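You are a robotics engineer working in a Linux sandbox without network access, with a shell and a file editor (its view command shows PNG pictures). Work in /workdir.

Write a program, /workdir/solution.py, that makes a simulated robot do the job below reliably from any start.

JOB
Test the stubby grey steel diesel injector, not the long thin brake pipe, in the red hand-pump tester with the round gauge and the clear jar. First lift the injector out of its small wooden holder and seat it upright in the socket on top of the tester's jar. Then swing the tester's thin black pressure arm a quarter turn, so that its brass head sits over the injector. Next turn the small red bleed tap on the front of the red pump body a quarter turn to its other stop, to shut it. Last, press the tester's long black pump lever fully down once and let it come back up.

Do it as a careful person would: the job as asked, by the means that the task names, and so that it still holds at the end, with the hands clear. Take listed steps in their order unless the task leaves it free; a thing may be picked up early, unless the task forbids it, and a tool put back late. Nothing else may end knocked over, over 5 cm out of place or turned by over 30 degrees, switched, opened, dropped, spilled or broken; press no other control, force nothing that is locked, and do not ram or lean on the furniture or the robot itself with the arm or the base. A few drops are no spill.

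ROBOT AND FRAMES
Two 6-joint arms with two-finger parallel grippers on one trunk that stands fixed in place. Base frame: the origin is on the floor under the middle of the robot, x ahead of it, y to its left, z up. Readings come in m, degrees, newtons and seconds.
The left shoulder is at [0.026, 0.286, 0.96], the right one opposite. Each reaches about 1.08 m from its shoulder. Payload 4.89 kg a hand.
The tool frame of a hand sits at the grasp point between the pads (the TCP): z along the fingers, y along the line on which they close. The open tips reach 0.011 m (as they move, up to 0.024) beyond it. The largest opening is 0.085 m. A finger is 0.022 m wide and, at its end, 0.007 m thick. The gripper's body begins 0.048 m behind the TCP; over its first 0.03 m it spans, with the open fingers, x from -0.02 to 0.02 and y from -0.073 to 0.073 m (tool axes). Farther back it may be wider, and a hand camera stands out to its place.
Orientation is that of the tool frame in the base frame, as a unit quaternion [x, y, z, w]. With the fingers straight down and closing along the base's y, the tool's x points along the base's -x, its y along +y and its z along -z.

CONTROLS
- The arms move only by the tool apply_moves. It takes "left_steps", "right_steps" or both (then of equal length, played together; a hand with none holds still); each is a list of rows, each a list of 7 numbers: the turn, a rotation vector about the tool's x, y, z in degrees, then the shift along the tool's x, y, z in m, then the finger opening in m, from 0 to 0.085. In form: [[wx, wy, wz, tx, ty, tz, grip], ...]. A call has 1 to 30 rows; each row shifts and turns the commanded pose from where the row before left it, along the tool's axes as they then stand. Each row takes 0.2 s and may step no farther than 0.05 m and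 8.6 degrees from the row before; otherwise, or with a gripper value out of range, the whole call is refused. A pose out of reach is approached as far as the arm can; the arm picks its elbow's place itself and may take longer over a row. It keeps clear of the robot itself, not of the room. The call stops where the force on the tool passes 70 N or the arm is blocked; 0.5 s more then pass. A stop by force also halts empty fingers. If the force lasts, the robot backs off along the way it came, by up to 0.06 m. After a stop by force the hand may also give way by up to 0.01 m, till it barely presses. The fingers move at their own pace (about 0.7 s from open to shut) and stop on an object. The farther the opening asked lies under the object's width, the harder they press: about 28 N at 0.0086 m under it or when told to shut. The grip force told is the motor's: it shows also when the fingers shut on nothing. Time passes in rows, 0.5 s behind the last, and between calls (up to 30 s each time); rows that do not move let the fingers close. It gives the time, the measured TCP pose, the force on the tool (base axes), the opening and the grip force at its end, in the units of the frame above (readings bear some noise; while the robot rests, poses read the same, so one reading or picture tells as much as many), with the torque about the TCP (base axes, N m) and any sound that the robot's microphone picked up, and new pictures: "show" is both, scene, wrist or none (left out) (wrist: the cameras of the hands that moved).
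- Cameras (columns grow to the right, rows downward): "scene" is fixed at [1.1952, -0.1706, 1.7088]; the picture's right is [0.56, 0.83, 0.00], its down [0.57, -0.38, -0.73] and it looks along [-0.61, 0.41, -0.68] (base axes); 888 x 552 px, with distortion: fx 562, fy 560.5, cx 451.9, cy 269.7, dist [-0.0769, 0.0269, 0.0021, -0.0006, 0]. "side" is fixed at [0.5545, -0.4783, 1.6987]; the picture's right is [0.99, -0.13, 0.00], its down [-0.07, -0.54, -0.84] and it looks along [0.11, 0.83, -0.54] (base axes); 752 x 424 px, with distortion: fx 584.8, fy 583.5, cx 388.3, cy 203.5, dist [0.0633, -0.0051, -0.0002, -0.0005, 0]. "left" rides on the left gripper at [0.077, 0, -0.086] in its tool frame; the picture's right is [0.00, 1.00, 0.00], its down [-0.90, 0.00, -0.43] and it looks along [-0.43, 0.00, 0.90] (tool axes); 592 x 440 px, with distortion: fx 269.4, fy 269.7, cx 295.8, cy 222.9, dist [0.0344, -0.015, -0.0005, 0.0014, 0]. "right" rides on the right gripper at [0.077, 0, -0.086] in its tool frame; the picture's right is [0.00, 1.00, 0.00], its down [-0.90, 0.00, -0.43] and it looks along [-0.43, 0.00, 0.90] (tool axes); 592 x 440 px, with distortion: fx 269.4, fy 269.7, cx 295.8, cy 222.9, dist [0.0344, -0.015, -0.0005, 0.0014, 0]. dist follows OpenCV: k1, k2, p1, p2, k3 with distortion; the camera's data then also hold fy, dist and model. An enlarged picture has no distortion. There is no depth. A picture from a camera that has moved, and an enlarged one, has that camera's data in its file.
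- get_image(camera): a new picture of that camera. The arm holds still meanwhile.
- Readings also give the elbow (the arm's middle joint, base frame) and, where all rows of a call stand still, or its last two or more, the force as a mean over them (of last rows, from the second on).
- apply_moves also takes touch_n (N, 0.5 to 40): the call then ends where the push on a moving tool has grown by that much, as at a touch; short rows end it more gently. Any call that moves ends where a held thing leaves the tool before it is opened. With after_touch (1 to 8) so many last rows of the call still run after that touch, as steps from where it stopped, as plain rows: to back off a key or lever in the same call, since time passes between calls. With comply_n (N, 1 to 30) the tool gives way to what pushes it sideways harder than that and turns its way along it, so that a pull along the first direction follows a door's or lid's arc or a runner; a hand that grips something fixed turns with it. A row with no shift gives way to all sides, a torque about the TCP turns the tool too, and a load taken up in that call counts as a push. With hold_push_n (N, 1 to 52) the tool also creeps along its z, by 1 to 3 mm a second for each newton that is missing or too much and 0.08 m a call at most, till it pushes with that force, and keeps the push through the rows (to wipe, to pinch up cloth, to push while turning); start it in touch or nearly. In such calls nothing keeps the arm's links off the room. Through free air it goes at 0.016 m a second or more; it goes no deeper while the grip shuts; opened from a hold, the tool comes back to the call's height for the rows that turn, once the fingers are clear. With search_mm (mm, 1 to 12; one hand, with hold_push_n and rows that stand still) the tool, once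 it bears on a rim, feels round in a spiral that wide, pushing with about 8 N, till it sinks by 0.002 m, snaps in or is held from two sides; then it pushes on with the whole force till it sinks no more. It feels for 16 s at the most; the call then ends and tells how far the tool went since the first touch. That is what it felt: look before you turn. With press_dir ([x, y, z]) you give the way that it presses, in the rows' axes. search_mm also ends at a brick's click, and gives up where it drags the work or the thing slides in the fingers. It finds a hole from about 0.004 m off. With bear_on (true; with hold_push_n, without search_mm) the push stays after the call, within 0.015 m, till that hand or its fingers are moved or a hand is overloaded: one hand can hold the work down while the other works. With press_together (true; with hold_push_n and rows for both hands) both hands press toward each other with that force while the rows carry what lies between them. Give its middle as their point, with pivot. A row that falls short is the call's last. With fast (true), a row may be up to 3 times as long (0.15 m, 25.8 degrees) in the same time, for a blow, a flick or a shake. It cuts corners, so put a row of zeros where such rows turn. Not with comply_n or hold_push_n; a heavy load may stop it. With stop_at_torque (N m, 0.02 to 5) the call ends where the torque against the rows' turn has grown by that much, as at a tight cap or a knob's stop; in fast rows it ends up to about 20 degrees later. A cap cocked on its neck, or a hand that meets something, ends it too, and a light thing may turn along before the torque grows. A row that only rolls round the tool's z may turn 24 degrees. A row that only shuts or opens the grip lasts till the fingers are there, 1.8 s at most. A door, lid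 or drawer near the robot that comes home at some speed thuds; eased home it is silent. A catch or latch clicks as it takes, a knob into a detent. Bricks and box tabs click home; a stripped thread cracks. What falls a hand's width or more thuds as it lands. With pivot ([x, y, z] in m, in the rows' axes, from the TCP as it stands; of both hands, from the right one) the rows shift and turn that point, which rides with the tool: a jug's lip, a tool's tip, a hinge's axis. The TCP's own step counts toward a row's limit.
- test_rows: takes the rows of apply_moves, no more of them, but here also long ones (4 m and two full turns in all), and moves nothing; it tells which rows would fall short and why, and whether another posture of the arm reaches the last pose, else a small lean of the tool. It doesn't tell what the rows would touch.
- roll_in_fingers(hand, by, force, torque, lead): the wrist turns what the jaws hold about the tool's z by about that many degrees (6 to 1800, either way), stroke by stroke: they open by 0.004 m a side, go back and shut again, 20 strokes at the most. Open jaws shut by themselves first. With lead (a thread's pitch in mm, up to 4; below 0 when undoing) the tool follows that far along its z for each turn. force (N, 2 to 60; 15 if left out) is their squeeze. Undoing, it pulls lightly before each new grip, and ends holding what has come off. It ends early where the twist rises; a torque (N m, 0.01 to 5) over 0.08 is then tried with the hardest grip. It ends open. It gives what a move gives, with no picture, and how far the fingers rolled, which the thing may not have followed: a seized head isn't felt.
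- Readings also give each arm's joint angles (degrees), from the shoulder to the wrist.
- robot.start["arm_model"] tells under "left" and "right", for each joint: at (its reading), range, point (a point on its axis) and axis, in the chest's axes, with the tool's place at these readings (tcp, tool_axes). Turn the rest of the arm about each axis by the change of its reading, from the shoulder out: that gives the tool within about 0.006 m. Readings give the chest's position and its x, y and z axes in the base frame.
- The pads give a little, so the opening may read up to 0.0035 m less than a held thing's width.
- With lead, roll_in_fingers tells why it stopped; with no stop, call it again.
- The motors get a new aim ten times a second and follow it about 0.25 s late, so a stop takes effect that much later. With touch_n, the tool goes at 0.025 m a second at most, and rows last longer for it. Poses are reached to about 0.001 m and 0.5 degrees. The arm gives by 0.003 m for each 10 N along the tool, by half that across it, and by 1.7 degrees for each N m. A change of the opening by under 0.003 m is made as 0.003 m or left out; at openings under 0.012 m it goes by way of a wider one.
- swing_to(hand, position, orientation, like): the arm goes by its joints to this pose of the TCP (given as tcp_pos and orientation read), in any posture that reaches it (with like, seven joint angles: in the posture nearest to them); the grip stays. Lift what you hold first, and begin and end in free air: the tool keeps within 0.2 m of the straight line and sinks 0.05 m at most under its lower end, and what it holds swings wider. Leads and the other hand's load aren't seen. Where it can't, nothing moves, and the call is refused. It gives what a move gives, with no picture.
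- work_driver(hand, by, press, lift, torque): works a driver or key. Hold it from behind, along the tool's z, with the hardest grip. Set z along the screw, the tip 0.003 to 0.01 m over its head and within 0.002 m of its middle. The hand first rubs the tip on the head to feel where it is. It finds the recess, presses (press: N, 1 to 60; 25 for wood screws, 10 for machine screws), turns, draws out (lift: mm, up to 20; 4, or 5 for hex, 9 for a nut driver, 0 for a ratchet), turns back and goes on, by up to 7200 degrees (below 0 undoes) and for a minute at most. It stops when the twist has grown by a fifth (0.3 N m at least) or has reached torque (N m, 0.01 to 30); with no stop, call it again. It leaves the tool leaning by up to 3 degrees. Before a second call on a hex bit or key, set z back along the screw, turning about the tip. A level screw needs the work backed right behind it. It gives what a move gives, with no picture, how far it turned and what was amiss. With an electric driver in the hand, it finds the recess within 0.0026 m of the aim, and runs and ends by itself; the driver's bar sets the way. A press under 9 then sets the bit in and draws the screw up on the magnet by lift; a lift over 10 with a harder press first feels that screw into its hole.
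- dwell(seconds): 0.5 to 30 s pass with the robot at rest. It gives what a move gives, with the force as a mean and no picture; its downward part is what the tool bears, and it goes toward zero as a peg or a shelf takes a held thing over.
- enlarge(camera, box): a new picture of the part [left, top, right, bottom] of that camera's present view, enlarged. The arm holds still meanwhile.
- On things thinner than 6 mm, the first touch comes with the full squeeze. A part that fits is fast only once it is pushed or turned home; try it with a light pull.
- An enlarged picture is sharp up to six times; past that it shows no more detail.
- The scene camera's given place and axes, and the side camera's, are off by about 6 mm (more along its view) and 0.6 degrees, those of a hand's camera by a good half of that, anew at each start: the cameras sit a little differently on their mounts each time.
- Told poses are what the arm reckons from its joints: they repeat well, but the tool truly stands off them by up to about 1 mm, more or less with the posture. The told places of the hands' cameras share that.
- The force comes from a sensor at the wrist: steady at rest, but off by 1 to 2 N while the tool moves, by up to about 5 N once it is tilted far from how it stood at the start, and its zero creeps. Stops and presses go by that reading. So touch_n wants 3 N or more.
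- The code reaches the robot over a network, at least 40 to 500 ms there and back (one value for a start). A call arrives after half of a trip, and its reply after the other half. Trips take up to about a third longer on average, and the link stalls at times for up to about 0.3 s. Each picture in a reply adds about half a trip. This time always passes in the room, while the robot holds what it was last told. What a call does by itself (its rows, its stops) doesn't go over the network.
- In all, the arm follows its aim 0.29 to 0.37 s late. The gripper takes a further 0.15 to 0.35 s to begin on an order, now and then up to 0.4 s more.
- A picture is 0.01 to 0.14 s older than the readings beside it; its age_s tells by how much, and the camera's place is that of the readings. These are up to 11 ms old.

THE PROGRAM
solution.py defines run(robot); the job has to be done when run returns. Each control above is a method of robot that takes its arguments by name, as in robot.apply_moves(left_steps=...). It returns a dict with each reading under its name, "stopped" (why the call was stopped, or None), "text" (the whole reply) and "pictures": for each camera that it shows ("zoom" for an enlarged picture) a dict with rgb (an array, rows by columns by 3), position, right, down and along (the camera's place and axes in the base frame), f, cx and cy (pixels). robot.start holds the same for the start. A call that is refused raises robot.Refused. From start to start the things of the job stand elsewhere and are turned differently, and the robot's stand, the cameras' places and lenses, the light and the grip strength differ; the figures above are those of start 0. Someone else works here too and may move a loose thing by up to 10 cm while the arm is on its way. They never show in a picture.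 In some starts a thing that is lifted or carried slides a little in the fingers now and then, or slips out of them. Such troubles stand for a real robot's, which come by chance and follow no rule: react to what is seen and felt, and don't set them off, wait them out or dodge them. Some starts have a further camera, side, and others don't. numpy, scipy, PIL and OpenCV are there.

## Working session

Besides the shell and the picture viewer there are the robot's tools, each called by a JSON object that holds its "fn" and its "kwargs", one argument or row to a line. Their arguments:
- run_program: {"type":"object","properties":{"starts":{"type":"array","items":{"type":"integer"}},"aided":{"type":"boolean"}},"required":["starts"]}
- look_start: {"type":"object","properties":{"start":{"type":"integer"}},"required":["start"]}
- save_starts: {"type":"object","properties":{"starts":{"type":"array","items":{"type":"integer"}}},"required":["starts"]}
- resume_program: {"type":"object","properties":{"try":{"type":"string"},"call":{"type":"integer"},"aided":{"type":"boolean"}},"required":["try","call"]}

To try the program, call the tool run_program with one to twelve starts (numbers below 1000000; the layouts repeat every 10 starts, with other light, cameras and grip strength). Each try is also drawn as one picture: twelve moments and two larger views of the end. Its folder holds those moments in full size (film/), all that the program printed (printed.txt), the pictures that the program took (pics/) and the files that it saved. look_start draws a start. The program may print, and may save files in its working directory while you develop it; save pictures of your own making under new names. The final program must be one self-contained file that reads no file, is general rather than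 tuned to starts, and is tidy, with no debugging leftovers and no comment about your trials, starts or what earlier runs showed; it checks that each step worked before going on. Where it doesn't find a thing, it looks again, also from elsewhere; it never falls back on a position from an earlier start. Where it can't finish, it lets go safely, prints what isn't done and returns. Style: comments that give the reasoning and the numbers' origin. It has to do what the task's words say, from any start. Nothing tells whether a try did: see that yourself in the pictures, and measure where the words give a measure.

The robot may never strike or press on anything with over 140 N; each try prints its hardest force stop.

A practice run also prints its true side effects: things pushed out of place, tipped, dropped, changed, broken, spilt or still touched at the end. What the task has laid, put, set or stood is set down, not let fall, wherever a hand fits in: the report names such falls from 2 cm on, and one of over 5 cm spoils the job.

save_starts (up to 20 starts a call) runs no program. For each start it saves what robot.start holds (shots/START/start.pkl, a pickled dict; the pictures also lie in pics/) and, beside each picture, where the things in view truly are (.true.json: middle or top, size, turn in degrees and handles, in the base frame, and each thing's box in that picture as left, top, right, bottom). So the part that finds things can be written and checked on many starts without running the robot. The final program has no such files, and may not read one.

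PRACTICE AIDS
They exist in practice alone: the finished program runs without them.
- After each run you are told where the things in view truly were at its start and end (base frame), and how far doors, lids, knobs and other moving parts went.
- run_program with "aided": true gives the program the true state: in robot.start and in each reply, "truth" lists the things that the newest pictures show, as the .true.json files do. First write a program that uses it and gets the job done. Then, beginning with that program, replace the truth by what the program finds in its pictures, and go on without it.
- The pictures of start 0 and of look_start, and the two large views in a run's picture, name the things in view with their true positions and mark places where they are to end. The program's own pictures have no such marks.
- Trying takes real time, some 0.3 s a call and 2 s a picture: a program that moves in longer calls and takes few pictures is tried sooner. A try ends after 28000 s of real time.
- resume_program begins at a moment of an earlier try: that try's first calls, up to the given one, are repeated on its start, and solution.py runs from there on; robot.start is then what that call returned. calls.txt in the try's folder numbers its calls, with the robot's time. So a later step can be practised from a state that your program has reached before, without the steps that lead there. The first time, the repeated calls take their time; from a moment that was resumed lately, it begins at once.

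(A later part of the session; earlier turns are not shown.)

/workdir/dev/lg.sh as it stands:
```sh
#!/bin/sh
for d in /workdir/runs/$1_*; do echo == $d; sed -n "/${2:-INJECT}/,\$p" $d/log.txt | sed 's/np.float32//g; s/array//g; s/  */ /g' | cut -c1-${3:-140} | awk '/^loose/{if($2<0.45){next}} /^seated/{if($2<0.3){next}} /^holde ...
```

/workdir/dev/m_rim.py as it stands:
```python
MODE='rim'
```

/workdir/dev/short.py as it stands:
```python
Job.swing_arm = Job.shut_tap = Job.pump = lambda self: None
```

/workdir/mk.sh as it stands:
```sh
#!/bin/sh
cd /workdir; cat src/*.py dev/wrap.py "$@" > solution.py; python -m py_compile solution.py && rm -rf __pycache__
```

{"fn": "run_program", "kwargs": {
  "starts": [40,41,42,43,46,47]
}}

```text
start 40: the program ran to its end; ended at 206 s after 116 calls; force stops 0; side effects: none; picture: runs/014_start40/film.png
truly, at the start (base frame, m): diesel injector middle [0.7, 0.228, 0.912], turned 0.0 degrees; diesel nozzle tester holder top [0.92, 0.17, 0.96], turned -90.0 degrees; diesel nozzle tester pressure pipe middle [0.98, 0.111, 1.06], turned to 0.0 degrees (shut 0.0, open 90.0); diesel nozzle tester bleed tap middle [0.848, 0.3, 0.975], turned to 90.0 degrees (shut 0.0, open 90.0); diesel nozzle tester pump lever middle [0.836, 0.37, 1.037], turned to -0.0 degrees (shut 0.0, open 35.0)
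truly, at the end (base frame, m): diesel injector middle [0.919, 0.17, 1.0], turned 0.0 degrees; diesel nozzle tester holder top [0.92, 0.17, 0.96], turned -90.0 degrees; diesel nozzle tester pressure pipe middle [0.921, 0.17, 1.06], turned to 90.0 degrees (shut 0.0, open 90.0); diesel nozzle tester bleed tap middle [0.848, 0.275, 0.95], turned to -0.0 degrees (shut 0.0, open 90.0); diesel nozzle tester pump lever middle [0.836, 0.37, 1.037], turned to -0.0 degrees (shut 0.0, open 35.0); diesel nozzle tester bar gauge needle middle [0.95, 0.261, 1.105], turned to 20.6 degrees (shut 0.0, open 270.0); diesel nozzle tester sealing head middle [0.92, 0.17, 1.045], slid to 0.0022 (shut 0.0, open 0.008); nozzle holder middle [0.7, 0.198, 0.878], turned -90.0 degrees
truly, parts that move: diesel nozzle tester pressure pipe turns from 0 (shut) to 90 (open) degrees: 0 at the start, 0 to 90 on the way, 90 at the end; diesel nozzle tester bleed tap turns from 0 (shut) to 90 (open) degrees: 90 at the start, -0 to 90 on the way, -0 at the end; diesel nozzle tester pump lever turns from 0 (shut) to 35 (open) degrees: -0 at the start, -0 to 35 on the way, -0 at the end; diesel nozzle tester sealing head slides from 0 (shut) to 8 (open) mm: -0 at the start, -0 to 5.2 on the way, 2.2 at the end; diesel nozzle tester bar gauge needle turns from 0 (shut) to 270 (open) degrees: -0 at the start, -0 to 20.6 on the way, 20.6 at the end; springs drawer slides from 0 (shut) to 351 (open) mm: 0 at the start, 0 to 0 on the way, 0 at the end; pipe flaring press lever turns from 0 (shut) to 70 (open) degrees: -0 at the start, -0 to -0 on the way, -0 at the end; pipe flaring press punch slides from 0 (shut) to 44 (open) mm: -0 at the start, -0 to -0 on the way, -0 at the end
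Done: injector seated, pressure arm over it, bleed tap shut, one pump stroke made.

start 41: the program ran to its end; ended at 212 s after 116 calls; force stops 0; side effects: none; picture: runs/014_start41/film.png
truly, at the start (base frame, m): diesel injector middle [0.624, 0.058, 0.912], turned -45.0 degrees; diesel nozzle tester holder top [0.771, -0.106, 0.96], turned -135.0 degrees; diesel nozzle tester pressure pipe middle [0.771, -0.19, 1.06], turned to 0.0 degrees (shut 0.0, open 90.0); diesel nozzle tester bleed tap middle [0.812, 0.037, 0.975], turned to 90.0 degrees (shut 0.0, open 90.0); diesel nozzle tester pump lever middle [0.853, 0.096, 1.037], turned to -0.0 degrees (shut 0.0, open 35.0)
truly, at the end (base frame, m): diesel injector middle [0.771, -0.104, 1.0], turned -46.0 degrees; diesel nozzle tester holder top [0.771, -0.106, 0.96], turned -135.0 degrees; diesel nozzle tester pressure pipe middle [0.771, -0.106, 1.06], turned to 90.0 degrees (shut 0.0, open 90.0); diesel nozzle tester bleed tap middle [0.794, 0.019, 0.95], turned to -0.0 degrees (shut 0.0, open 90.0); diesel nozzle tester pump lever middle [0.853, 0.096, 1.037], turned to -0.0 degrees (shut 0.0, open 35.0); diesel nozzle tester bar gauge needle middle [0.856, -0.063, 1.105], turned to 20.9 degrees (shut 0.0, open 270.0); diesel nozzle tester sealing head middle [0.771, -0.106, 1.045], slid to 0.0022 (shut 0.0, open 0.008); nozzle holder middle [0.602, 0.037, 0.878], turned -135.0 degrees
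truly, parts that move: diesel nozzle tester pressure pipe turns from 0 (shut) to 90 (open) degrees: 0 at the start, 0 to 90 on the way, 90 at the end; diesel nozzle tester bleed tap turns from 0 (shut) to 90 (open) degrees: 90 at the start, -0 to 90 on the way, -0 at the end; diesel nozzle tester pump lever turns from 0 (shut) to 35 (open) degrees: -0 at the start, -0 to 35 on the way, -0 at the end; diesel nozzle tester bar gauge needle turns from 0 (shut) to 270 (open) degrees: -0 at the start, -0 to 20.9 on the way, 20.9 at the end; diesel nozzle tester sealing head slides from 0 (shut) to 8 (open) mm: -0 at the start, -0 to 6 on the way, 2.2 at the end; springs drawer slides from 0 (shut) to 351 (open) mm: 0 at the start, 0 to 0 on the way, 0 at the end; pipe flaring press lever turns from 0 (shut) to 70 (open) degrees: -0 at the start, -0 to -0 on the way, -0 at the end; pipe flaring press punch slides from 0 (shut) to 44 (open) mm: -0 at the start, -0 to -0 on the way, -0 at the end
Done: injector seated, pressure arm over it, bleed tap shut, one pump stroke made.

start 42: the program ran to its end; ended at 217 s after 114 calls; force stops 0; side effects: none; picture: runs/014_start42/film.png
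truly, at the start (base frame, m): diesel injector middle [0.65, 0.274, 0.912], turned 0.0 degrees; diesel nozzle tester holder top [0.87, 0.17, 0.96], turned -90.0 degrees; diesel nozzle tester pressure pipe middle [0.93, 0.111, 1.06], turned to 0.0 degrees (shut 0.0, open 90.0); diesel nozzle tester bleed tap middle [0.798, 0.3, 0.975], turned to 90.0 degrees (shut 0.0, open 90.0); diesel nozzle tester pump lever middle [0.786, 0.37, 1.037], turned to -0.0 degrees (shut 0.0, open 35.0)
truly, at the end (base frame, m): diesel injector middle [0.868, 0.17, 1.0], turned 0.0 degrees; diesel nozzle tester holder top [0.87, 0.17, 0.96], turned -90.0 degrees; diesel nozzle tester pressure pipe middle [0.871, 0.17, 1.06], turned to 90.0 degrees (shut 0.0, open 90.0); diesel nozzle tester bleed tap middle [0.798, 0.275, 0.95], turned to -0.0 degrees (shut 0.0, open 90.0); diesel nozzle tester pump lever middle [0.786, 0.37, 1.037], turned to -0.0 degrees (shut 0.0, open 35.0); diesel nozzle tester bar gauge needle middle [0.9, 0.261, 1.105], turned to 19.9 degrees (shut 0.0, open 270.0); diesel nozzle tester sealing head middle [0.87, 0.17, 1.045], slid to 0.0022 (shut 0.0, open 0.008); nozzle holder middle [0.65, 0.244, 0.878], turned -90.0 degrees
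truly, parts that move: diesel nozzle tester pressure pipe turns from 0 (shut) to 90 (open) degrees: 0 at the start, 0 to 90 on the way, 90 at the end; diesel nozzle tester bleed tap turns from 0 (shut) to 90 (open) degrees: 90 at the start, -0 to 90 on the way, -0 at the end; diesel nozzle tester pump lever turns from 0 (shut) to 35 (open) degrees: -0 at the start, -0 to 35 on the way, -0 at the end; diesel nozzle tester sealing head slides from 0 (shut) to 8 (open) mm: -0 at the start, -0 to 4.7 on the way, 2.2 at the end; diesel nozzle tester bar gauge needle turns from 0 (shut) to 270 (open) degrees: -0 at the start, -0 to 19.9 on the way, 19.9 at the end; springs drawer slides from 0 (shut) to 351 (open) mm: 0 at the start, 0 to 0 on the way, 0 at the end; pipe flaring press lever turns from 0 (shut) to 70 (open) degrees: -0 at the start, -0 to -0 on the way, -0 at the end; pipe flaring press punch slides from 0 (shut) to 44 (open) mm: -0 at the start, -0 to -0 on the way, -0 at the end
Done: injector seated, pressure arm over it, bleed tap shut, one pump stroke made.

start 43: the program ran to its end; ended at 205 s after 115 calls; force stops 0; side effects: none; picture: runs/014_start43/film.png
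truly, at the start (base frame, m): diesel injector middle [0.749, 0.1, 0.912], turned 0.0 degrees; diesel nozzle tester holder top [0.92, 0.17, 0.96], turned -90.0 degrees; diesel nozzle tester pressure pipe middle [0.98, 0.111, 1.06], turned to 0.0 degrees (shut 0.0, open 90.0); diesel nozzle tester bleed tap middle [0.848, 0.3, 0.975], turned to 90.0 degrees (shut 0.0, open 90.0); diesel nozzle tester pump lever middle [0.836, 0.37, 1.037], turned to -0.0 degrees (shut 0.0, open 35.0); cut brake pipe middle [0.7, 0.575, 0.942], turned 0.0 degrees
truly, at the end (base frame, m): diesel injector middle [0.919, 0.17, 1.0], turned 0.0 degrees; diesel nozzle tester holder top [0.92, 0.17, 0.96], turned -90.0 degrees; diesel nozzle tester pressure pipe middle [0.921, 0.17, 1.06], turned to 90.0 degrees (shut 0.0, open 90.0); diesel nozzle tester bleed tap middle [0.848, 0.275, 0.95], turned to -0.0 degrees (shut 0.0, open 90.0); diesel nozzle tester pump lever middle [0.836, 0.37, 1.037], turned to -0.0 degrees (shut 0.0, open 35.0); diesel nozzle tester bar gauge needle middle [0.95, 0.261, 1.105], turned to 20.9 degrees (shut 0.0, open 270.0); diesel nozzle tester sealing head middle [0.92, 0.17, 1.045], slid to 0.0022 (shut 0.0, open 0.008); nozzle holder middle [0.749, 0.07, 0.878], turned -90.0 degrees
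truly, parts that move: diesel nozzle tester pressure pipe turns from 0 (shut) to 90 (open) degrees: 0 at the start, 0 to 90 on the way, 90 at the end; diesel nozzle tester bleed tap turns from 0 (shut) to 90 (open) degrees: 90 at the start, -0 to 90 on the way, -0 at the end; diesel nozzle tester pump lever turns from 0 (shut) to 35 (open) degrees: -0 at the start, -0 to 35 on the way, -0 at the end; diesel nozzle tester bar gauge needle turns from 0 (shut) to 270 (open) degrees: -0 at the start, -0 to 20.9 on the way, 20.9 at the end; diesel nozzle tester sealing head slides from 0 (shut) to 8 (open) mm: -0 at the start, -0 to 4.7 on the way, 2.2 at the end; springs drawer slides from 0 (shut) to 351 (open) mm: 0 at the start, 0 to 0 on the way, 0 at the end; pipe flaring press lever turns from 0 (shut) to 70 (open) degrees: -0 at the start, -0 to -0 on the way, -0 at the end; pipe flaring press punch slides from 0 (shut) to 44 (open) mm: -0 at the start, -0 to -0 on the way, -0 at the end
Done: injector seated, pressure arm over it, bleed tap shut, one pump stroke made.

start 46: the program ran to its end; ended at 228 s after 117 calls; force stops 0; side effects: none; picture: runs/014_start46/film.png
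truly, at the start (base frame, m): diesel injector middle [0.555, -0.413, 0.912], turned -45.0 degrees; diesel nozzle tester holder top [0.736, -0.495, 0.96], turned -135.0 degrees; diesel nozzle tester pressure pipe middle [0.736, -0.579, 1.06], turned to 0.0 degrees (shut 0.0, open 90.0); diesel nozzle tester bleed tap middle [0.777, -0.352, 0.975], turned to 90.0 degrees (shut 0.0, open 90.0); diesel nozzle tester pump lever middle [0.818, -0.293, 1.037], turned to -0.0 degrees (shut 0.0, open 35.0)
truly, at the end (base frame, m): diesel injector middle [0.735, -0.494, 1.0], turned -44.0 degrees; diesel nozzle tester holder top [0.736, -0.495, 0.96], turned -135.0 degrees; diesel nozzle tester pressure pipe middle [0.736, -0.495, 1.06], turned to 90.0 degrees (shut 0.0, open 90.0); diesel nozzle tester bleed tap middle [0.759, -0.369, 0.95], turned to -0.0 degrees (shut 0.0, open 90.0); diesel nozzle tester pump lever middle [0.818, -0.293, 1.037], turned to -0.0 degrees (shut 0.0, open 35.0); diesel nozzle tester bar gauge needle middle [0.82, -0.451, 1.105], turned to 20.2 degrees (shut 0.0, open 270.0); diesel nozzle tester sealing head middle [0.736, -0.495, 1.045], slid to 0.0022 (shut 0.0, open 0.008); nozzle holder middle [0.534, -0.435, 0.878], turned -135.0 degrees
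truly, parts that move: diesel nozzle tester pressure pipe turns from 0 (shut) to 90 (open) degrees: 0 at the start, 0 to 90 on the way, 90 at the end; diesel nozzle tester bleed tap turns from 0 (shut) to 90 (open) degrees: 90 at the start, -0 to 90 on the way, -0 at the end; diesel nozzle tester pump lever turns from 0 (shut) to 35 (open) degrees: -0 at the start, -0 to 35 on the way, -0 at the end; diesel nozzle tester sealing head slides from 0 (shut) to 8 (open) mm: -0 at the start, -0 to 6.1 on the way, 2.2 at the end; diesel nozzle tester bar gauge needle turns from 0 (shut) to 270 (open) degrees: -0 at the start, -0 to 20.2 on the way, 20.2 at the end; springs drawer slides from 0 (shut) to 351 (open) mm: 0 at the start, 0 to 0 on the way, 0 at the end; pipe flaring press lever turns from 0 (shut) to 70 (open) degrees: -0 at the start, -0 to -0 on the way, -0 at the end; pipe flaring press punch slides from 0 (shut) to 44 (open) mm: -0 at the start, -0 to -0 on the way, -0 at the end
Done: injector seated, pressure arm over it, bleed tap shut, one pump stroke made.

start 47: the program ran to its end; ended at 224 s after 116 calls; force stops 0; side effects: none; picture: runs/014_start47/film.png
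truly, at the start (base frame, m): diesel injector middle [0.583, 0.1, 0.912], turned 0.0 degrees; diesel nozzle tester holder top [0.87, 0.17, 0.96], turned -90.0 degrees; diesel nozzle tester pressure pipe middle [0.93, 0.111, 1.06], turned to 0.0 degrees (shut 0.0, open 90.0); diesel nozzle tester bleed tap middle [0.798, 0.3, 0.975], turned to 90.0 degrees (shut 0.0, open 90.0); diesel nozzle tester pump lever middle [0.786, 0.37, 1.037], turned to -0.0 degrees (shut 0.0, open 35.0)
truly, at the end (base frame, m): diesel injector middle [0.87, 0.169, 1.0], turned 0.0 degrees; diesel nozzle tester holder top [0.87, 0.17, 0.96], turned -90.0 degrees; diesel nozzle tester pressure pipe middle [0.871, 0.17, 1.06], turned to 90.0 degrees (shut 0.0, open 90.0); diesel nozzle tester bleed tap middle [0.798, 0.275, 0.95], turned to -0.0 degrees (shut 0.0, open 90.0); diesel nozzle tester pump lever middle [0.786, 0.37, 1.037], turned to -0.0 degrees (shut 0.0, open 35.0); diesel nozzle tester bar gauge needle middle [0.9, 0.261, 1.105], turned to 20.6 degrees (shut 0.0, open 270.0); diesel nozzle tester sealing head middle [0.87, 0.17, 1.045], slid to 0.0022 (shut 0.0, open 0.008); nozzle holder middle [0.583, 0.07, 0.878], turned -90.0 degrees
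truly, parts that move: diesel nozzle tester pressure pipe turns from 0 (shut) to 90 (open) degrees: 0 at the start, 0 to 90 on the way, 90 at the end; diesel nozzle tester bleed tap turns from 0 (shut) to 90 (open) degrees: 90 at the start, -0 to 90 on the way, -0 at the end; diesel nozzle tester pump lever turns from 0 (shut) to 35 (open) degrees: -0 at the start, -0 to 35 on the way, -0 at the end; diesel nozzle tester sealing head slides from 0 (shut) to 8 (open) mm: -0 at the start, -0 to 4.5 on the way, 2.2 at the end; diesel nozzle tester bar gauge needle turns from 0 (shut) to 270 (open) degrees: -0 at the start, -0 to 20.6 on the way, 20.6 at the end; springs drawer slides from 0 (shut) to 351 (open) mm: 0 at the start, 0 to 0 on the way, 0 at the end; pipe flaring press lever turns from 0 (shut) to 70 (open) degrees: -0 at the start, -0 to -0 on the way, -0 at the end; pipe flaring press punch slides from 0 (shut) to 44 (open) mm: -0 at the start, -0 to -0 on the way, -0 at the end
Done: injector seated, pressure arm over it, bleed tap shut, one pump stroke made.
```

```bash
cd /workdir && dev/lg.sh 014 INJECT 150; grep -h '^angle' runs/014_start4[01]/log.txt | cut -c1-220; ./mk.sh dev/inj.py dev/m_rim.py dev/short.py
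```

```text
== /workdir/runs/014_start40
INJECT 139.2443 0.0406
grasp 0 True
close [0.6724 0.2549 0.8721] 0.12274802 0.1327974
grasp 0 True
close [0.701 0.2269 0.8721] 0.80955946 0.7229374
close [0.7011 0.2272 0.8723] 0.6666568 0.6959616
held 0.9161961 [ 0.2434 -0.6387 0.2538] [ 0.0733 -0.7592 -0.0044] [0.7009 0.2267 0.9584] 0.0252
held 0.89417046 [ 0.0887 0.4856 -0.0526] [0.0383 0.0879 0. ] [0.9213 0.1702 1.0498] 0.0252
place 0 7
foot [0.0004 0.0001 0.0006] True
seated 0.9911081 [ 1.6038 -0.0132 -0.5686] [-0.0137 -0.974 -0.0001]
seated 0.85596794 [1.4589 0.028 0.5476] [-0.1166 -1.0022 -0.0018]
!! 107 t=187.1 rows=4 [0.7223, 0.3718, 1.003] F=[7.3, -1.6, 20.7] w=0.0 ['heard: thud']
fmax 30.8162 time 204.4 calls 116
== /workdir/runs/014_start41
INJECT 270.2298 0.0322
grasp 0 True
close [0.6259 0.0257 0.8724] 0.09060062 0.07857143
grasp 0 True
close [0.6242 0.0585 0.8715] 0.76815504 0.63915926
close [0.6239 0.0588 0.8718] 0.6584274 0.7076375
held 0.8623863 [ 0.3107 0.4025 -0.2023] [ 0.1263 -0.7522 0. ] [0.6243 0.0589 0.9577] 0.0252
held 0.8684873 [ 0.0807 -0.2822 0.2675] [-0.1084 0.312 0.0046] [ 0.7714 -0.1046 1.0499] 0.0252
place 0 7
foot [ 0.0004 0.0006 -0. ] True
seated 0.9953412 [ 0.951 0.5825 -0.8742] [-0.076 -0.8311 -0.0002]
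seated 0.8082604 [-0.7228 0.8331 0.4556] [-0.0692 -0.8513 0. ]
!! 107 t=192.4 rows=4 [0.775, 0.1791, 1.003] F=[8.0, -8.9, 21.0] w=0.0 ['heard: thud']
fmax 31.0746 time 210.1 calls 116
== /workdir/runs/014_start42
INJECT 323.4921 0.0431
grasp 0 True
close [0.6846 0.2512 0.8721] 0.07385398 0.03962452
grasp 0 True
close [0.651 0.2756 0.8721] 0.82430756 0.68750733
close [0.651 0.2755 0.8726] 0.67552 0.72421944
held 0.89836216 [-0.2181 -0.0172 0.0902] [-0.0255 -0.5751 0.0003] [0.6501 0.276 0.9591] 0.0253
held 0.8964368 [ 0.5513 0.1271 -0.1634] [-0.0118 0.0924 -0.0003] [0.8717 0.1728 1.05 ] 0.0253
place 0 7
foot [-0.0008 -0.0006 0.0003] True
seated 0.9929239 [ 0.4625 -0.2943 -0.3612] [ 0.001 -1.203 -0.0002]
seated 0.847026 [ 1.2277 -0.4368 0.0512] [ 0.1709 -1.2712 -0.0001]
!! 106 t=199.3 rows=3 [0.6726, 0.3749, 1.0019] F=[9.4, 0.5, 21.7] w=0.0 ['heard: thud']
fmax 29.2947 time 215.4 calls 114
== /workdir/runs/014_start43
INJECT 97.6299 0.0492
grasp 0 True
close [0.7452 0.149 0.8728] 0.107644856 0.09981917
grasp 0 True
close [0.7496 0.1003 0.8726] 0.8232408 0.6831398
close [0.7493 0.1002 0.8725] 0.700142 0.763963
held 0.9139726 [ 0.7449 0.3089 -0.1522] [-0.0465 -0.4483 -0. ] [0.7492 0.1008 0.9583] 0.0251
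held 0.8740407 [-0.2979 -0.0103 -0.3148] [-0.0456 0.0387 0. ] [0.9197 0.1709 1.0513] 0.0251
place 0 7
foot [-0.0004 0.0003 -0.0002] True
seated 0.99067056 [ 0.7343 0.4988 -0.6929] [ 0.0673 -0.6077 -0.0002]
seated 0.8755983 [ 1.2668 0.5356 -0.1207] [-0.0106 -0.9585 -0.0003]
!! 106 t=186.6 rows=4 [0.7228, 0.3739, 1.0048] F=[5.8, -2.7, 20.2] w=0.0 ['heard: thud']
fmax 26.3169 time 203.9 calls 115
== /workdir/runs/014_start46
INJECT 214.8581 0.0414
grasp 0 True
close [ 0.5232 -0.4358 0.8728] 0.08220323 0.07826932
grasp 0 True
close [ 0.5556 -0.4144 0.8724] 0.83711 0.7115959
close [ 0.5556 -0.4141 0.8725] 0.6853465 0.73617995
held 0.93059725 [ 0.0987 0.2603 -0.2526] [-0.0203 -0.402 -0.0009] [ 0.5553 -0.4139 0.9583] 0.0252
held 0.90815586 [ 0.1081 -0.1139 0.0193] [-0.0995 0.1631 0.0084] [ 0.7364 -0.4942 1.0509] 0.0252
place 0 7
foot [-0. 0.0001 -0.0002] True
seated 0.99280065 [ 0.5491 -0.1412 -0.5712] [ 0.0485 -0.3767 -0.0001]
seated 0.92091197 [ 1.6343 -0.2647 -0.1124] [-0.188 -0.8361 0. ]
!! 108 t=208.5 rows=3 [0.7394, -0.2115, 1.0021] F=[4.3, -7.9, 22.2] w=0.0 ['heard: thud']
fmax 38.95 time 226.1 calls 117
== /workdir/runs/014_start47
INJECT 225.1936 0.0831
grasp 0 True
close [0.5256 0.0405 0.8723] 0.1704052 0.28509396
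grasp 0 True
close [0.5825 0.0989 0.872 ] 0.8361109 0.8126728
close [0.582 0.0992 0.8724] 0.6903384 0.77125424
held 0.939553 [ 0.2452 -0.457 -0.3743] [-0.0258 -0.3463 0. ] [0.5824 0.0988 0.9579] 0.0253
held 0.8603254 [-0.28 -0.0302 0.3025] [-0.0227 -0.0761 0. ] [0.8691 0.1688 1.0517] 0.0253
place 0 7
foot [-0. -0.0003 -0. ] True
seated 0.96319455 [ 0.9507 0.1096 -0.6064] [ 0.1183 -0.1344 -0.0005]
seated 0.8774118 [ 2.5242 -0.5439 -0.6875] [-0.0517 -0.8552 -0.0008]
!! 107 t=203.8 rows=3 [0.6723, 0.3723, 1.0024] F=[6.2, -0.9, 21.1] w=0.0 ['heard: thud']
fmax 32.4071 time 222.1 calls 116
angle pressure arm [-1.  8. 16. 23. 33. 38. 48. 51. 60. 68. 75. 81. 90.] [0.4  0.31 0.26 0.26 0.19 0.2  0.32 0.85 0.3  0.35 0.49 0.43 0.23]
angle pressure arm [-3.  7. 15. 23. 30. 38. 46. 53. 60. 67. 75. 80. 90.] [0.42 0.37 0.3  0.33 0.29 0.17 0.2  0.22 0.15 0.18 0.29 0.33 0.93]
angle bleed tap [ 6.  6. 25. 25. 25. 39. 44. 52. 57. 60. 83. 92. 95.] [0.06 0.06 0.26 0.25 0.25 0.39 0.46 0.27 0.25 0.23 0.21 0.82 0.59]
angle pump lever [-0.  3.  6.  9. 12. 15. 16. 20. 24. 26. 28. 33. 37.] [0.7  0.13 0.18 0.19 0.11 0.2  0.11 0.06 0.04 0.09 0.07 0.02 0.02]
angle pressure arm [-1.  8. 13. 22. 33. 36. 48. 51. 60. 68. 75. 81. 90.] [0.51 0.28 0.23 0.21 0.22 0.2  0.32 0.81 0.24 0.28 0.42 0.41 0.23]
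angle pressure arm [-0.  8. 16. 24. 32. 37. 47. 53. 58. 65. 75. 80. 90.] [0.53 0.31 0.17 0.23 0.24 0.26 0.21 0.19 0.18 0.24 0.31 0.3  0.82]
angle bleed tap [ 6.  6. 17. 25. 26. 39. 44. 52. 58. 58. 82. 91. 91.] [0.07 0.1  0.13 0.22 0.22 0.39 0.46 0.27 0.3  0.31 0.22 0.7  0.71]
angle pump lever [-0.  3.  5.  8. 12. 15. 15. 20. 23. 27. 27. 32. 36.] [0.68 0.12 0.23 0.2  0.07 0.19 0.2  0.07 0.05 0.07 0.07 0.02 0.03]
```

{"fn": "run_program", "kwargs": {
  "starts": [40,41,44,45,46,49],
  "aided": true
}}

```text
start 40: the program ran to its end; ended at 82 s after 38 calls; force stops 0; side effects: none; picture: runs/015_start40/film.png
truly, at the start (base frame, m): diesel injector middle [0.7, 0.228, 0.912], turned 0.0 degrees; diesel nozzle tester holder top [0.92, 0.17, 0.96], turned -90.0 degrees; diesel nozzle tester pressure pipe middle [0.98, 0.111, 1.06], turned to 0.0 degrees (shut 0.0, open 90.0); diesel nozzle tester bleed tap middle [0.848, 0.3, 0.975], turned to 90.0 degrees (shut 0.0, open 90.0); diesel nozzle tester pump lever middle [0.836, 0.37, 1.037], turned to -0.0 degrees (shut 0.0, open 35.0)
truly, at the end (base frame, m): diesel injector middle [0.92, 0.17, 1.0], turned 3.0 degrees; diesel nozzle tester holder top [0.92, 0.17, 0.96], turned -90.0 degrees; diesel nozzle tester pressure pipe middle [0.98, 0.111, 1.06], turned to 0.0 degrees (shut 0.0, open 90.0); diesel nozzle tester bleed tap middle [0.848, 0.3, 0.975], turned to 90.0 degrees (shut 0.0, open 90.0); diesel nozzle tester pump lever middle [0.836, 0.37, 1.037], turned to -0.0 degrees (shut 0.0, open 35.0); diesel nozzle tester sealing head middle [0.98, 0.11, 1.043], slid to -0.0 (shut 0.0, open 0.008); nozzle holder middle [0.7, 0.198, 0.878], turned -90.0 degrees;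 springs drawer middle [0.802, 0.295, 0.745], slid to 0.0 (shut 0.0, open 0.351)
truly, parts that move: diesel nozzle tester pressure pipe turns from 0 (shut) to 90 (open) degrees: 0 at the start, 0 to 0 on the way, 0 at the end; diesel nozzle tester bleed tap turns from 0 (shut) to 90 (open) degrees: 90 at the start, 90 to 90 on the way, 90 at the end; diesel nozzle tester pump lever turns from 0 (shut) to 35 (open) degrees: -0 at the start, -0 to -0 on the way, -0 at the end; diesel nozzle tester sealing head slides from 0 (shut) to 8 (open) mm: -0 at the start, -0 to -0 on the way, -0 at the end; diesel nozzle tester bar gauge needle turns from 0 (shut) to 270 (open) degrees: -0 at the start, -0 to -0 on the way, -0 at the end; springs drawer slides from 0 (shut) to 351 (open) mm: 0 at the start, 0 to 0 on the way, 0 at the end
Done: injector seated, pressure arm over it, bleed tap shut, one pump stroke made.

start 41: the program ran to its end; ended at 75 s after 38 calls; force stops 0; side effects: none; picture: runs/015_start41/film.png
truly, at the start (base frame, m): diesel injector middle [0.624, 0.058, 0.912], turned -45.0 degrees; diesel nozzle tester holder top [0.771, -0.106, 0.96], turned -135.0 degrees; diesel nozzle tester pressure pipe middle [0.771, -0.19, 1.06], turned to 0.0 degrees (shut 0.0, open 90.0); diesel nozzle tester bleed tap middle [0.812, 0.037, 0.975], turned to 90.0 degrees (shut 0.0, open 90.0); diesel nozzle tester pump lever middle [0.853, 0.096, 1.037], turned to -0.0 degrees (shut 0.0, open 35.0)
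truly, at the end (base frame, m): diesel injector middle [0.773, -0.106, 1.0], turned -45.0 degrees; diesel nozzle tester holder top [0.771, -0.106, 0.96], turned -135.0 degrees; diesel nozzle tester pressure pipe middle [0.771, -0.19, 1.06], turned to 0.0 degrees (shut 0.0, open 90.0); diesel nozzle tester bleed tap middle [0.812, 0.037, 0.975], turned to 90.0 degrees (shut 0.0, open 90.0); diesel nozzle tester pump lever middle [0.853, 0.096, 1.037], turned to -0.0 degrees (shut 0.0, open 35.0); diesel nozzle tester sealing head middle [0.771, -0.191, 1.043], slid to -0.0 (shut 0.0, open 0.008); nozzle holder middle [0.602, 0.037, 0.878], turned -135.0 degrees; springs drawer middle [0.776, 0.066, 0.745], slid to 0.0 (shut 0.0, open 0.351)
truly, parts that move: diesel nozzle tester pressure pipe turns from 0 (shut) to 90 (open) degrees: 0 at the start, 0 to 0 on the way, 0 at the end; diesel nozzle tester bleed tap turns from 0 (shut) to 90 (open) degrees: 90 at the start, 90 to 90 on the way, 90 at the end; diesel nozzle tester pump lever turns from 0 (shut) to 35 (open) degrees: -0 at the start, -0 to -0 on the way, -0 at the end; diesel nozzle tester bar gauge needle turns from 0 (shut) to 270 (open) degrees: -0 at the start, -0 to -0 on the way, -0 at the end; diesel nozzle tester sealing head slides from 0 (shut) to 8 (open) mm: -0 at the start, -0 to -0 on the way, -0 at the end; springs drawer slides from 0 (shut) to 351 (open) mm: 0 at the start, 0 to 0 on the way, 0 at the end
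Done: injector seated, pressure arm over it, bleed tap shut, one pump stroke made.

start 44: the program ran to its end; ended at 116 s after 46 calls; force stops 0; side effects: none; picture: runs/015_start44/film.png
truly, at the start (base frame, m): diesel injector middle [0.61, 0.026, 0.912], turned -45.0 degrees; diesel nozzle tester holder top [0.841, -0.106, 0.96], turned -135.0 degrees; diesel nozzle tester pressure pipe middle [0.842, -0.19, 1.06], turned to 0.0 degrees (shut 0.0, open 90.0); diesel nozzle tester bleed tap middle [0.882, 0.037, 0.975], turned to 90.0 degrees (shut 0.0, open 90.0); diesel nozzle tester pump lever middle [0.924, 0.095, 1.037], turned to -0.0 degrees (shut 0.0, open 35.0)
truly, at the end (base frame, m): diesel injector middle [0.84, -0.105, 1.0], turned -45.0 degrees; diesel nozzle tester holder top [0.841, -0.106, 0.96], turned -135.0 degrees; diesel nozzle tester pressure pipe middle [0.842, -0.19, 1.06], turned to 0.0 degrees (shut 0.0, open 90.0); diesel nozzle tester bleed tap middle [0.882, 0.037, 0.975], turned to 90.0 degrees (shut 0.0, open 90.0); diesel nozzle tester pump lever middle [0.924, 0.095, 1.037], turned to -0.0 degrees (shut 0.0, open 35.0); diesel nozzle tester bar gauge needle middle [0.925, -0.065, 1.102], turned to -0.0 degrees (shut 0.0, open 270.0); diesel nozzle tester sealing head middle [0.841, -0.191, 1.043], slid to -0.0 (shut 0.0, open 0.008); nozzle holder middle [0.589, 0.005, 0.878], turned -135.0 degrees; springs drawer middle [0.847, 0.066, 0.745], slid to 0.0 (shut 0.0, open 0.351)
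truly, parts that move: diesel nozzle tester pressure pipe turns from 0 (shut) to 90 (open) degrees: 0 at the start, 0 to 0 on the way, 0 at the end; diesel nozzle tester bleed tap turns from 0 (shut) to 90 (open) degrees: 90 at the start, 90 to 90 on the way, 90 at the end; diesel nozzle tester pump lever turns from 0 (shut) to 35 (open) degrees: -0 at the start, -0 to -0 on the way, -0 at the end; diesel nozzle tester bar gauge needle turns from 0 (shut) to 270 (open) degrees: -0 at the start, -0 to -0 on the way, -0 at the end; diesel nozzle tester sealing head slides from 0 (shut) to 8 (open) mm: -0 at the start, -0 to -0 on the way, -0 at the end; springs drawer slides from 0 (shut) to 351 (open) mm: 0 at the start, 0 to 0 on the way, 0 at the end
Done: injector seated, pressure arm over it, bleed tap shut, one pump stroke made.

start 45: the program ran to its end; ended at 77 s after 38 calls; force stops 0; side effects: none; picture: runs/015_start45/film.png
truly, at the start (base frame, m): diesel injector middle [0.678, 0.112, 0.912], turned -45.0 degrees; diesel nozzle tester holder top [0.841, -0.035, 0.96], turned -135.0 degrees; diesel nozzle tester pressure pipe middle [0.842, -0.12, 1.06], turned to 0.0 degrees (shut 0.0, open 90.0); diesel nozzle tester bleed tap middle [0.882, 0.107, 0.975], turned to 90.0 degrees (shut 0.0, open 90.0); diesel nozzle tester pump lever middle [0.924, 0.166, 1.037], turned to -0.0 degrees (shut 0.0, open 35.0)
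truly, at the end (base frame, m): diesel injector middle [0.842, -0.033, 1.0], turned -45.0 degrees; diesel nozzle tester holder top [0.841, -0.035, 0.96], turned -135.0 degrees; diesel nozzle tester pressure pipe middle [0.842, -0.12, 1.06], turned to 0.0 degrees (shut 0.0, open 90.0); diesel nozzle tester bleed tap middle [0.882, 0.107, 0.975], turned to 90.0 degrees (shut 0.0, open 90.0); diesel nozzle tester pump lever middle [0.924, 0.166, 1.037], turned to -0.0 degrees (shut 0.0, open 35.0); diesel nozzle tester sealing head middle [0.841, -0.12, 1.043], slid to -0.0 (shut 0.0, open 0.008); nozzle holder middle [0.657, 0.091, 0.878], turned -135.0 degrees; springs drawer middle [0.847, 0.136, 0.745], slid to 0.0 (shut 0.0, open 0.351)
truly, parts that move: diesel nozzle tester pressure pipe turns from 0 (shut) to 90 (open) degrees: 0 at the start, 0 to 0 on the way, 0 at the end; diesel nozzle tester bleed tap turns from 0 (shut) to 90 (open) degrees: 90 at the start, 90 to 90 on the way, 90 at the end; diesel nozzle tester pump lever turns from 0 (shut) to 35 (open) degrees: -0 at the start, -0 to -0 on the way, -0 at the end; diesel nozzle tester bar gauge needle turns from 0 (shut) to 270 (open) degrees: -0 at the start, -0 to -0 on the way, -0 at the end; diesel nozzle tester sealing head slides from 0 (shut) to 8 (open) mm: -0 at the start, -0 to -0 on the way, -0 at the end; springs drawer slides from 0 (shut) to 351 (open) mm: 0 at the start, 0 to 0 on the way, 0 at the end
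Done: injector seated, pressure arm over it, bleed tap shut, one pump stroke made.

start 46: the program ran to its end; ended at 89 s after 38 calls; force stops 0; side effects: none; picture: runs/015_start46/film.png
truly, at the start (base frame, m): diesel injector middle [0.555, -0.413, 0.912], turned -45.0 degrees; diesel nozzle tester holder top [0.736, -0.495, 0.96], turned -135.0 degrees; diesel nozzle tester pressure pipe middle [0.736, -0.579, 1.06], turned to 0.0 degrees (shut 0.0, open 90.0); diesel nozzle tester bleed tap middle [0.777, -0.352, 0.975], turned to 90.0 degrees (shut 0.0, open 90.0); diesel nozzle tester pump lever middle [0.818, -0.293, 1.037], turned to -0.0 degrees (shut 0.0, open 35.0)
truly, at the end (base frame, m): diesel injector middle [0.737, -0.494, 1.0], turned -48.0 degrees; diesel nozzle tester holder top [0.736, -0.495, 0.96], turned -135.0 degrees; diesel nozzle tester pressure pipe middle [0.736, -0.579, 1.06], turned to 0.0 degrees (shut 0.0, open 90.0); diesel nozzle tester bleed tap middle [0.777, -0.352, 0.975], turned to 90.0 degrees (shut 0.0, open 90.0); diesel nozzle tester pump lever middle [0.818, -0.293, 1.037], turned to -0.0 degrees (shut 0.0, open 35.0); diesel nozzle tester sealing head middle [0.736, -0.58, 1.043], slid to -0.0 (shut 0.0, open 0.008); nozzle holder middle [0.534, -0.435, 0.878], turned -135.0 degrees; springs drawer middle [0.741, -0.323, 0.745], slid to 0.0 (shut 0.0, open 0.351)
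truly, parts that move: diesel nozzle tester pressure pipe turns from 0 (shut) to 90 (open) degrees: 0 at the start, 0 to 0 on the way, 0 at the end; diesel nozzle tester bleed tap turns from 0 (shut) to 90 (open) degrees: 90 at the start, 90 to 90 on the way, 90 at the end; diesel nozzle tester pump lever turns from 0 (shut) to 35 (open) degrees: -0 at the start, -0 to -0 on the way, -0 at the end; diesel nozzle tester sealing head slides from 0 (shut) to 8 (open) mm: -0 at the start, -0 to -0 on the way, -0 at the end; diesel nozzle tester bar gauge needle turns from 0 (shut) to 270 (open) degrees: -0 at the start, -0 to -0 on the way, -0 at the end; springs drawer slides from 0 (shut) to 351 (open) mm: 0 at the start, 0 to 0 on the way, 0 at the end
Done: injector seated, pressure arm over it, bleed tap shut, one pump stroke made.

start 49: the program ran to its end; ended at 81 s after 38 calls; force stops 0; side effects: none; picture: runs/015_start49/film.png
truly, at the start (base frame, m): diesel injector middle [0.598, -0.038, 0.912], turned -45.0 degrees; diesel nozzle tester holder top [0.771, -0.176, 0.96], turned -135.0 degrees; diesel nozzle tester pressure pipe middle [0.772, -0.261, 1.06], turned to 0.0 degrees (shut 0.0, open 90.0); diesel nozzle tester bleed tap middle [0.812, -0.034, 0.975], turned to 90.0 degrees (shut 0.0, open 90.0); diesel nozzle tester pump lever middle [0.853, 0.025, 1.037], turned to -0.0 degrees (shut 0.0, open 35.0)
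truly, at the end (base frame, m): diesel injector middle [0.769, -0.177, 1.0], turned -44.0 degrees; diesel nozzle tester holder top [0.771, -0.176, 0.96], turned -135.0 degrees; diesel nozzle tester pressure pipe middle [0.772, -0.261, 1.06], turned to 0.0 degrees (shut 0.0, open 90.0); diesel nozzle tester bleed tap middle [0.812, -0.034, 0.975], turned to 90.0 degrees (shut 0.0, open 90.0); diesel nozzle tester pump lever middle [0.853, 0.025, 1.037], turned to -0.0 degrees (shut 0.0, open 35.0); diesel nozzle tester bar gauge needle middle [0.854, -0.135, 1.102], turned to -0.0 degrees (shut 0.0, open 270.0); diesel nozzle tester sealing head middle [0.771, -0.261, 1.043], slid to -0.0 (shut 0.0, open 0.008); nozzle holder middle [0.577, -0.059, 0.878], turned -135.0 degrees; springs drawer middle [0.776, -0.005, 0.745], slid to 0.0 (shut 0.0, open 0.351)
truly, parts that move: diesel nozzle tester pressure pipe turns from 0 (shut) to 90 (open) degrees: 0 at the start, 0 to 0 on the way, 0 at the end; diesel nozzle tester bleed tap turns from 0 (shut) to 90 (open) degrees: 90 at the start, 90 to 90 on the way, 90 at the end; diesel nozzle tester pump lever turns from 0 (shut) to 35 (open) degrees: -0 at the start, -0 to -0 on the way, -0 at the end; diesel nozzle tester bar gauge needle turns from 0 (shut) to 270 (open) degrees: -0 at the start, -0 to -0 on the way, -0 at the end; diesel nozzle tester sealing head slides from 0 (shut) to 8 (open) mm: -0 at the start, -0 to -0 on the way, -0 at the end; springs drawer slides from 0 (shut) to 351 (open) mm: 0 at the start, 0 to 0 on the way, 0 at the end
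Done: injector seated, pressure arm over it, bleed tap shut, one pump stroke made.
```

```bash
cd /workdir && dev/lg.sh 015 INJECT 150 | grep -v '^left_\|^right_[tfmgje]\|^search'; tail -22 runs/014_start40/log.txt | cut -c1-170
```

```text
== /workdir/runs/015_start40
INJECT 139.2443 0.005
place 0 7
foot [0.0002 0.0003 0.0251] True
!! 30 t=72.3 rows=1 [0.9242, 0.1673, 1.0169] F=[-1.5, 0.3, 0.1] w=0.0252 stopped in row 1 (left hand): it sank and bears again, or is held from two si
right_orientation: [ [0.0004 0.002 0.0023]
held 0.92779726 [-6.2888 -3.1432 2.3512] [ 0.2577 12.6584 -0.0259] [0.9234 0.1674 1.0039] 0.0252
seated 0.9949495 [ 2.7616 0.4722 -0.5656] [ 0.1899 -1.1195 -0.0009]
fmax 1.7117 time 80.3 calls 38
== /workdir/runs/015_start41
INJECT 270.2298 0.0046
place 0 7
foot [0.0005 0.0002 0.0247] True
!! 30 t=65.5 rows=1 [0.7734, -0.1049, 1.0138] F=[1.6, -0.4, 1.4] w=0.0252 stopped in row 1 (left hand): it sank and bears again, or is held from two s
right_orientat [-0.001 -0.0039 -0.0005]
held 0.8290379 [1.416 4.3811 0.1019] [-0.2627 -0.7548 -0.0005] [ 0.7744 -0.1056 0.9997] 0.0252
seated 1.0 [ 2.944 1.4727 -0.7671] [ 0.0348 -0.7144 -0.0002]
fmax 2.6552 time 73.6 calls 38
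== /workdir/runs/015_start44
INJECT 204.3037 0.0062
place 0 7
foot [0.001 0.0005 0.0249] True
right_orie [-0.0082 -0.0061 0.0241]
held 0.7747345 [5.0758 2.5502 0.9346] [-0.3603 -0.1626 0.016 ] [ 0.8385 -0.1135 1.0257] 0.0252
held 0.828259 [-0.0196 0.2349 -0.2517] [ 0.1821 0.1513 -0. ] [ 0.8411 -0.1058 1.0506] 0.0252
place 0 7
foot [-0.0009 0.0012 -0.0002] True
seated 0.98270494 [ 0.1724 0.1838 -0.5723] [ 0.1122 -0.9566 -0.0007]
fmax 7.1931 time 112.8 calls 46
== /workdir/runs/015_start45
INJECT 270.2298 0.0046
place 0 7
foot [0. 0.0001 0.0249] True
!! 30 t=65.7 rows=1 [0.8425, -0.033, 1.0142] F=[-0.1, 0.1, 0.6] w=0.0253 stopped in row 1 (left hand): it sank and bears again, or is held from two si
right_orientation: [ [-0.0028 -0.0021 -0.0002]
held 0.88928837 [-0.8828 4.5163 -0.3598] [ 0.1722 1.0311 -0.0005] [ 0.8428 -0.0337 0.9995] 0.0253
seated 0.9947777 [ 1.3345 1.2338 -0.7753] [ 0.0178 -1.2313 -0.0005]
fmax 1.8221 time 74.8 calls 38
== /workdir/runs/015_start46
INJECT 214.8581 0.0051
place 0 7
foot [0.0003 0.0005 0.0255] True
!! 30 t=77.7 rows=1 [0.7377, -0.4938, 1.014] F=[-0.2, 1.0, 1.9] w=0.0252 stopped in row 1 (right hand): it sank and bears again, or is held from two s
right_orientation: [ [-0.0033 0.0022 -0.0008]
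held 0.88726217 [5.2629 2.4681 1.4711] [-0.4516 -1.6476 0.0006] [ 0.7379 -0.4938 1.0007] 0.0252
seated 0.99586225 [ 2.2679 1.7575 -0.4954] [ 0.0172 -0.3519 0.0001]
fmax 2.7803 time 87.0 calls 38
== /workdir/runs/015_start49
INJECT 72.0448 0.0035
place 0 7
foot [ 0.0004 -0.0007 0.0248] True
!! 30 t=68.9 rows=1 [0.7693, -0.1769, 1.014] F=[2.0, -0.2, 1.0] w=0.0252 stopped in row 1 (left hand): it sank and bears again, or is held from two si
right_orienta [ 0.0021 0.0012 -0.0002]
held 0.91506606 [-0.3026 -3.3998 0.2244] [-0.4544 0.5698 0.021 ] [ 0.7707 -0.1779 1.0003] 0.0252
seated 0.98301756 [-0.2798 -1.4908 -0.5165] [-0.1679 -0.6709 0.0005]
fmax 2.5632 time 78.2 calls 38
  drive [-0.     -0.8125 -0.9017] [0.4181 0.0375 1.4521] [0.296  2.5005 5.5   ]
  drive [-0.     -0.8499 -2.3538] [ 1.095  -0.1359  0.3976] [0.4975 1.6008 6.4   ]
bleed tap 1.6 [ 0.9957 -0.6361 -1.2024] [2.4982 1.1039 7.6   ]
bleed tap 2.6 [ 1.4961 -0.8353 -3.8024] [ 4.4022 -1.393  10.2   ]
bleed tap 0.1 [ 1.3961 -0.8354 -3.9024] [ 4.6014 -0.8927 14.2   ]
angle bleed tap [ 6.  6. 25. 25. 25. 39. 44. 52. 57. 60. 83. 92. 95.] [0.06 0.06 0.26 0.25 0.25 0.39 0.46 0.27 0.25 0.23 0.21 0.82 0.59]
  drive [ 0.241   0.     -0.1098] [ 3.0905 -1.1926  3.199 ] [ 8.9011 -0.6859  5.6   ]
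  drive [-2.8495  0.     -3.3088] [ 0.4225 -1.0155  0.7115] [11.5003 -0.1818  7.2   ]
  drive [-3.272   0.     -4.0203] [ 0.4417 -0.9313  1.072 ] [12.2017 -1.0807  9.2   ]
  drive [-3.7138  0.     -5.0923] [ 0.1308 -0.9446  1.1908] [12.5004 -0.2802 12.2   ]
  drive [-3.8446  0.     -6.2831] [ 0.1932 -1.0541  1.8652] [12.4006 -0.3804 16.    ]
  drive [-4.0378  0.     -8.1483] [-0.0461 -0.9607  2.2816] [11.5006 -0.3818 19.1   ]
pump lever 3.01 [ 0.5853 -1.1616 10.5913] [ 9.9987  0.8158 19.8   ]
pump lever 2.8066 [ 0.1851 -1.0623  7.7913] [ 8.5017 -1.0866 20.    ]
pump lever 2.7066 [-0.2147 -1.1629  5.0913] [ 8.1019 -1.1872 19.9   ]
!! 107 t=187.1 rows=4 [0.7223, 0.3718, 1.003] F=[7.3, -1.6, 20.7] w=0.0  ['heard: thud']
pump lever 2.4031 [-0.4149 -1.0632  2.6913] [ 7.3025 -1.5885 20.7   ]
pump lever 3.003 [-0.615  -0.9635 -0.3087] [ 7.302  -1.2885 20.9   ]
pump lever 1.3015 [-0.715  -0.9637 -1.6087] [ 7.1009 -0.5888 24.8   ]
pump lever 0.1017 [-0.8148 -1.0638 -1.7087] [ 6.5015 -0.9897 30.1   ]
angle pump lever [-0.  3.  6.  9. 12. 15. 16. 20. 24. 26. 28. 33. 37.] [0.7  0.13 0.18 0.19 0.11 0.2  0.11 0.06 0.04 0.09 0.07 0.02 0.02]
fmax 30.8162 time 204.4 calls 116
```

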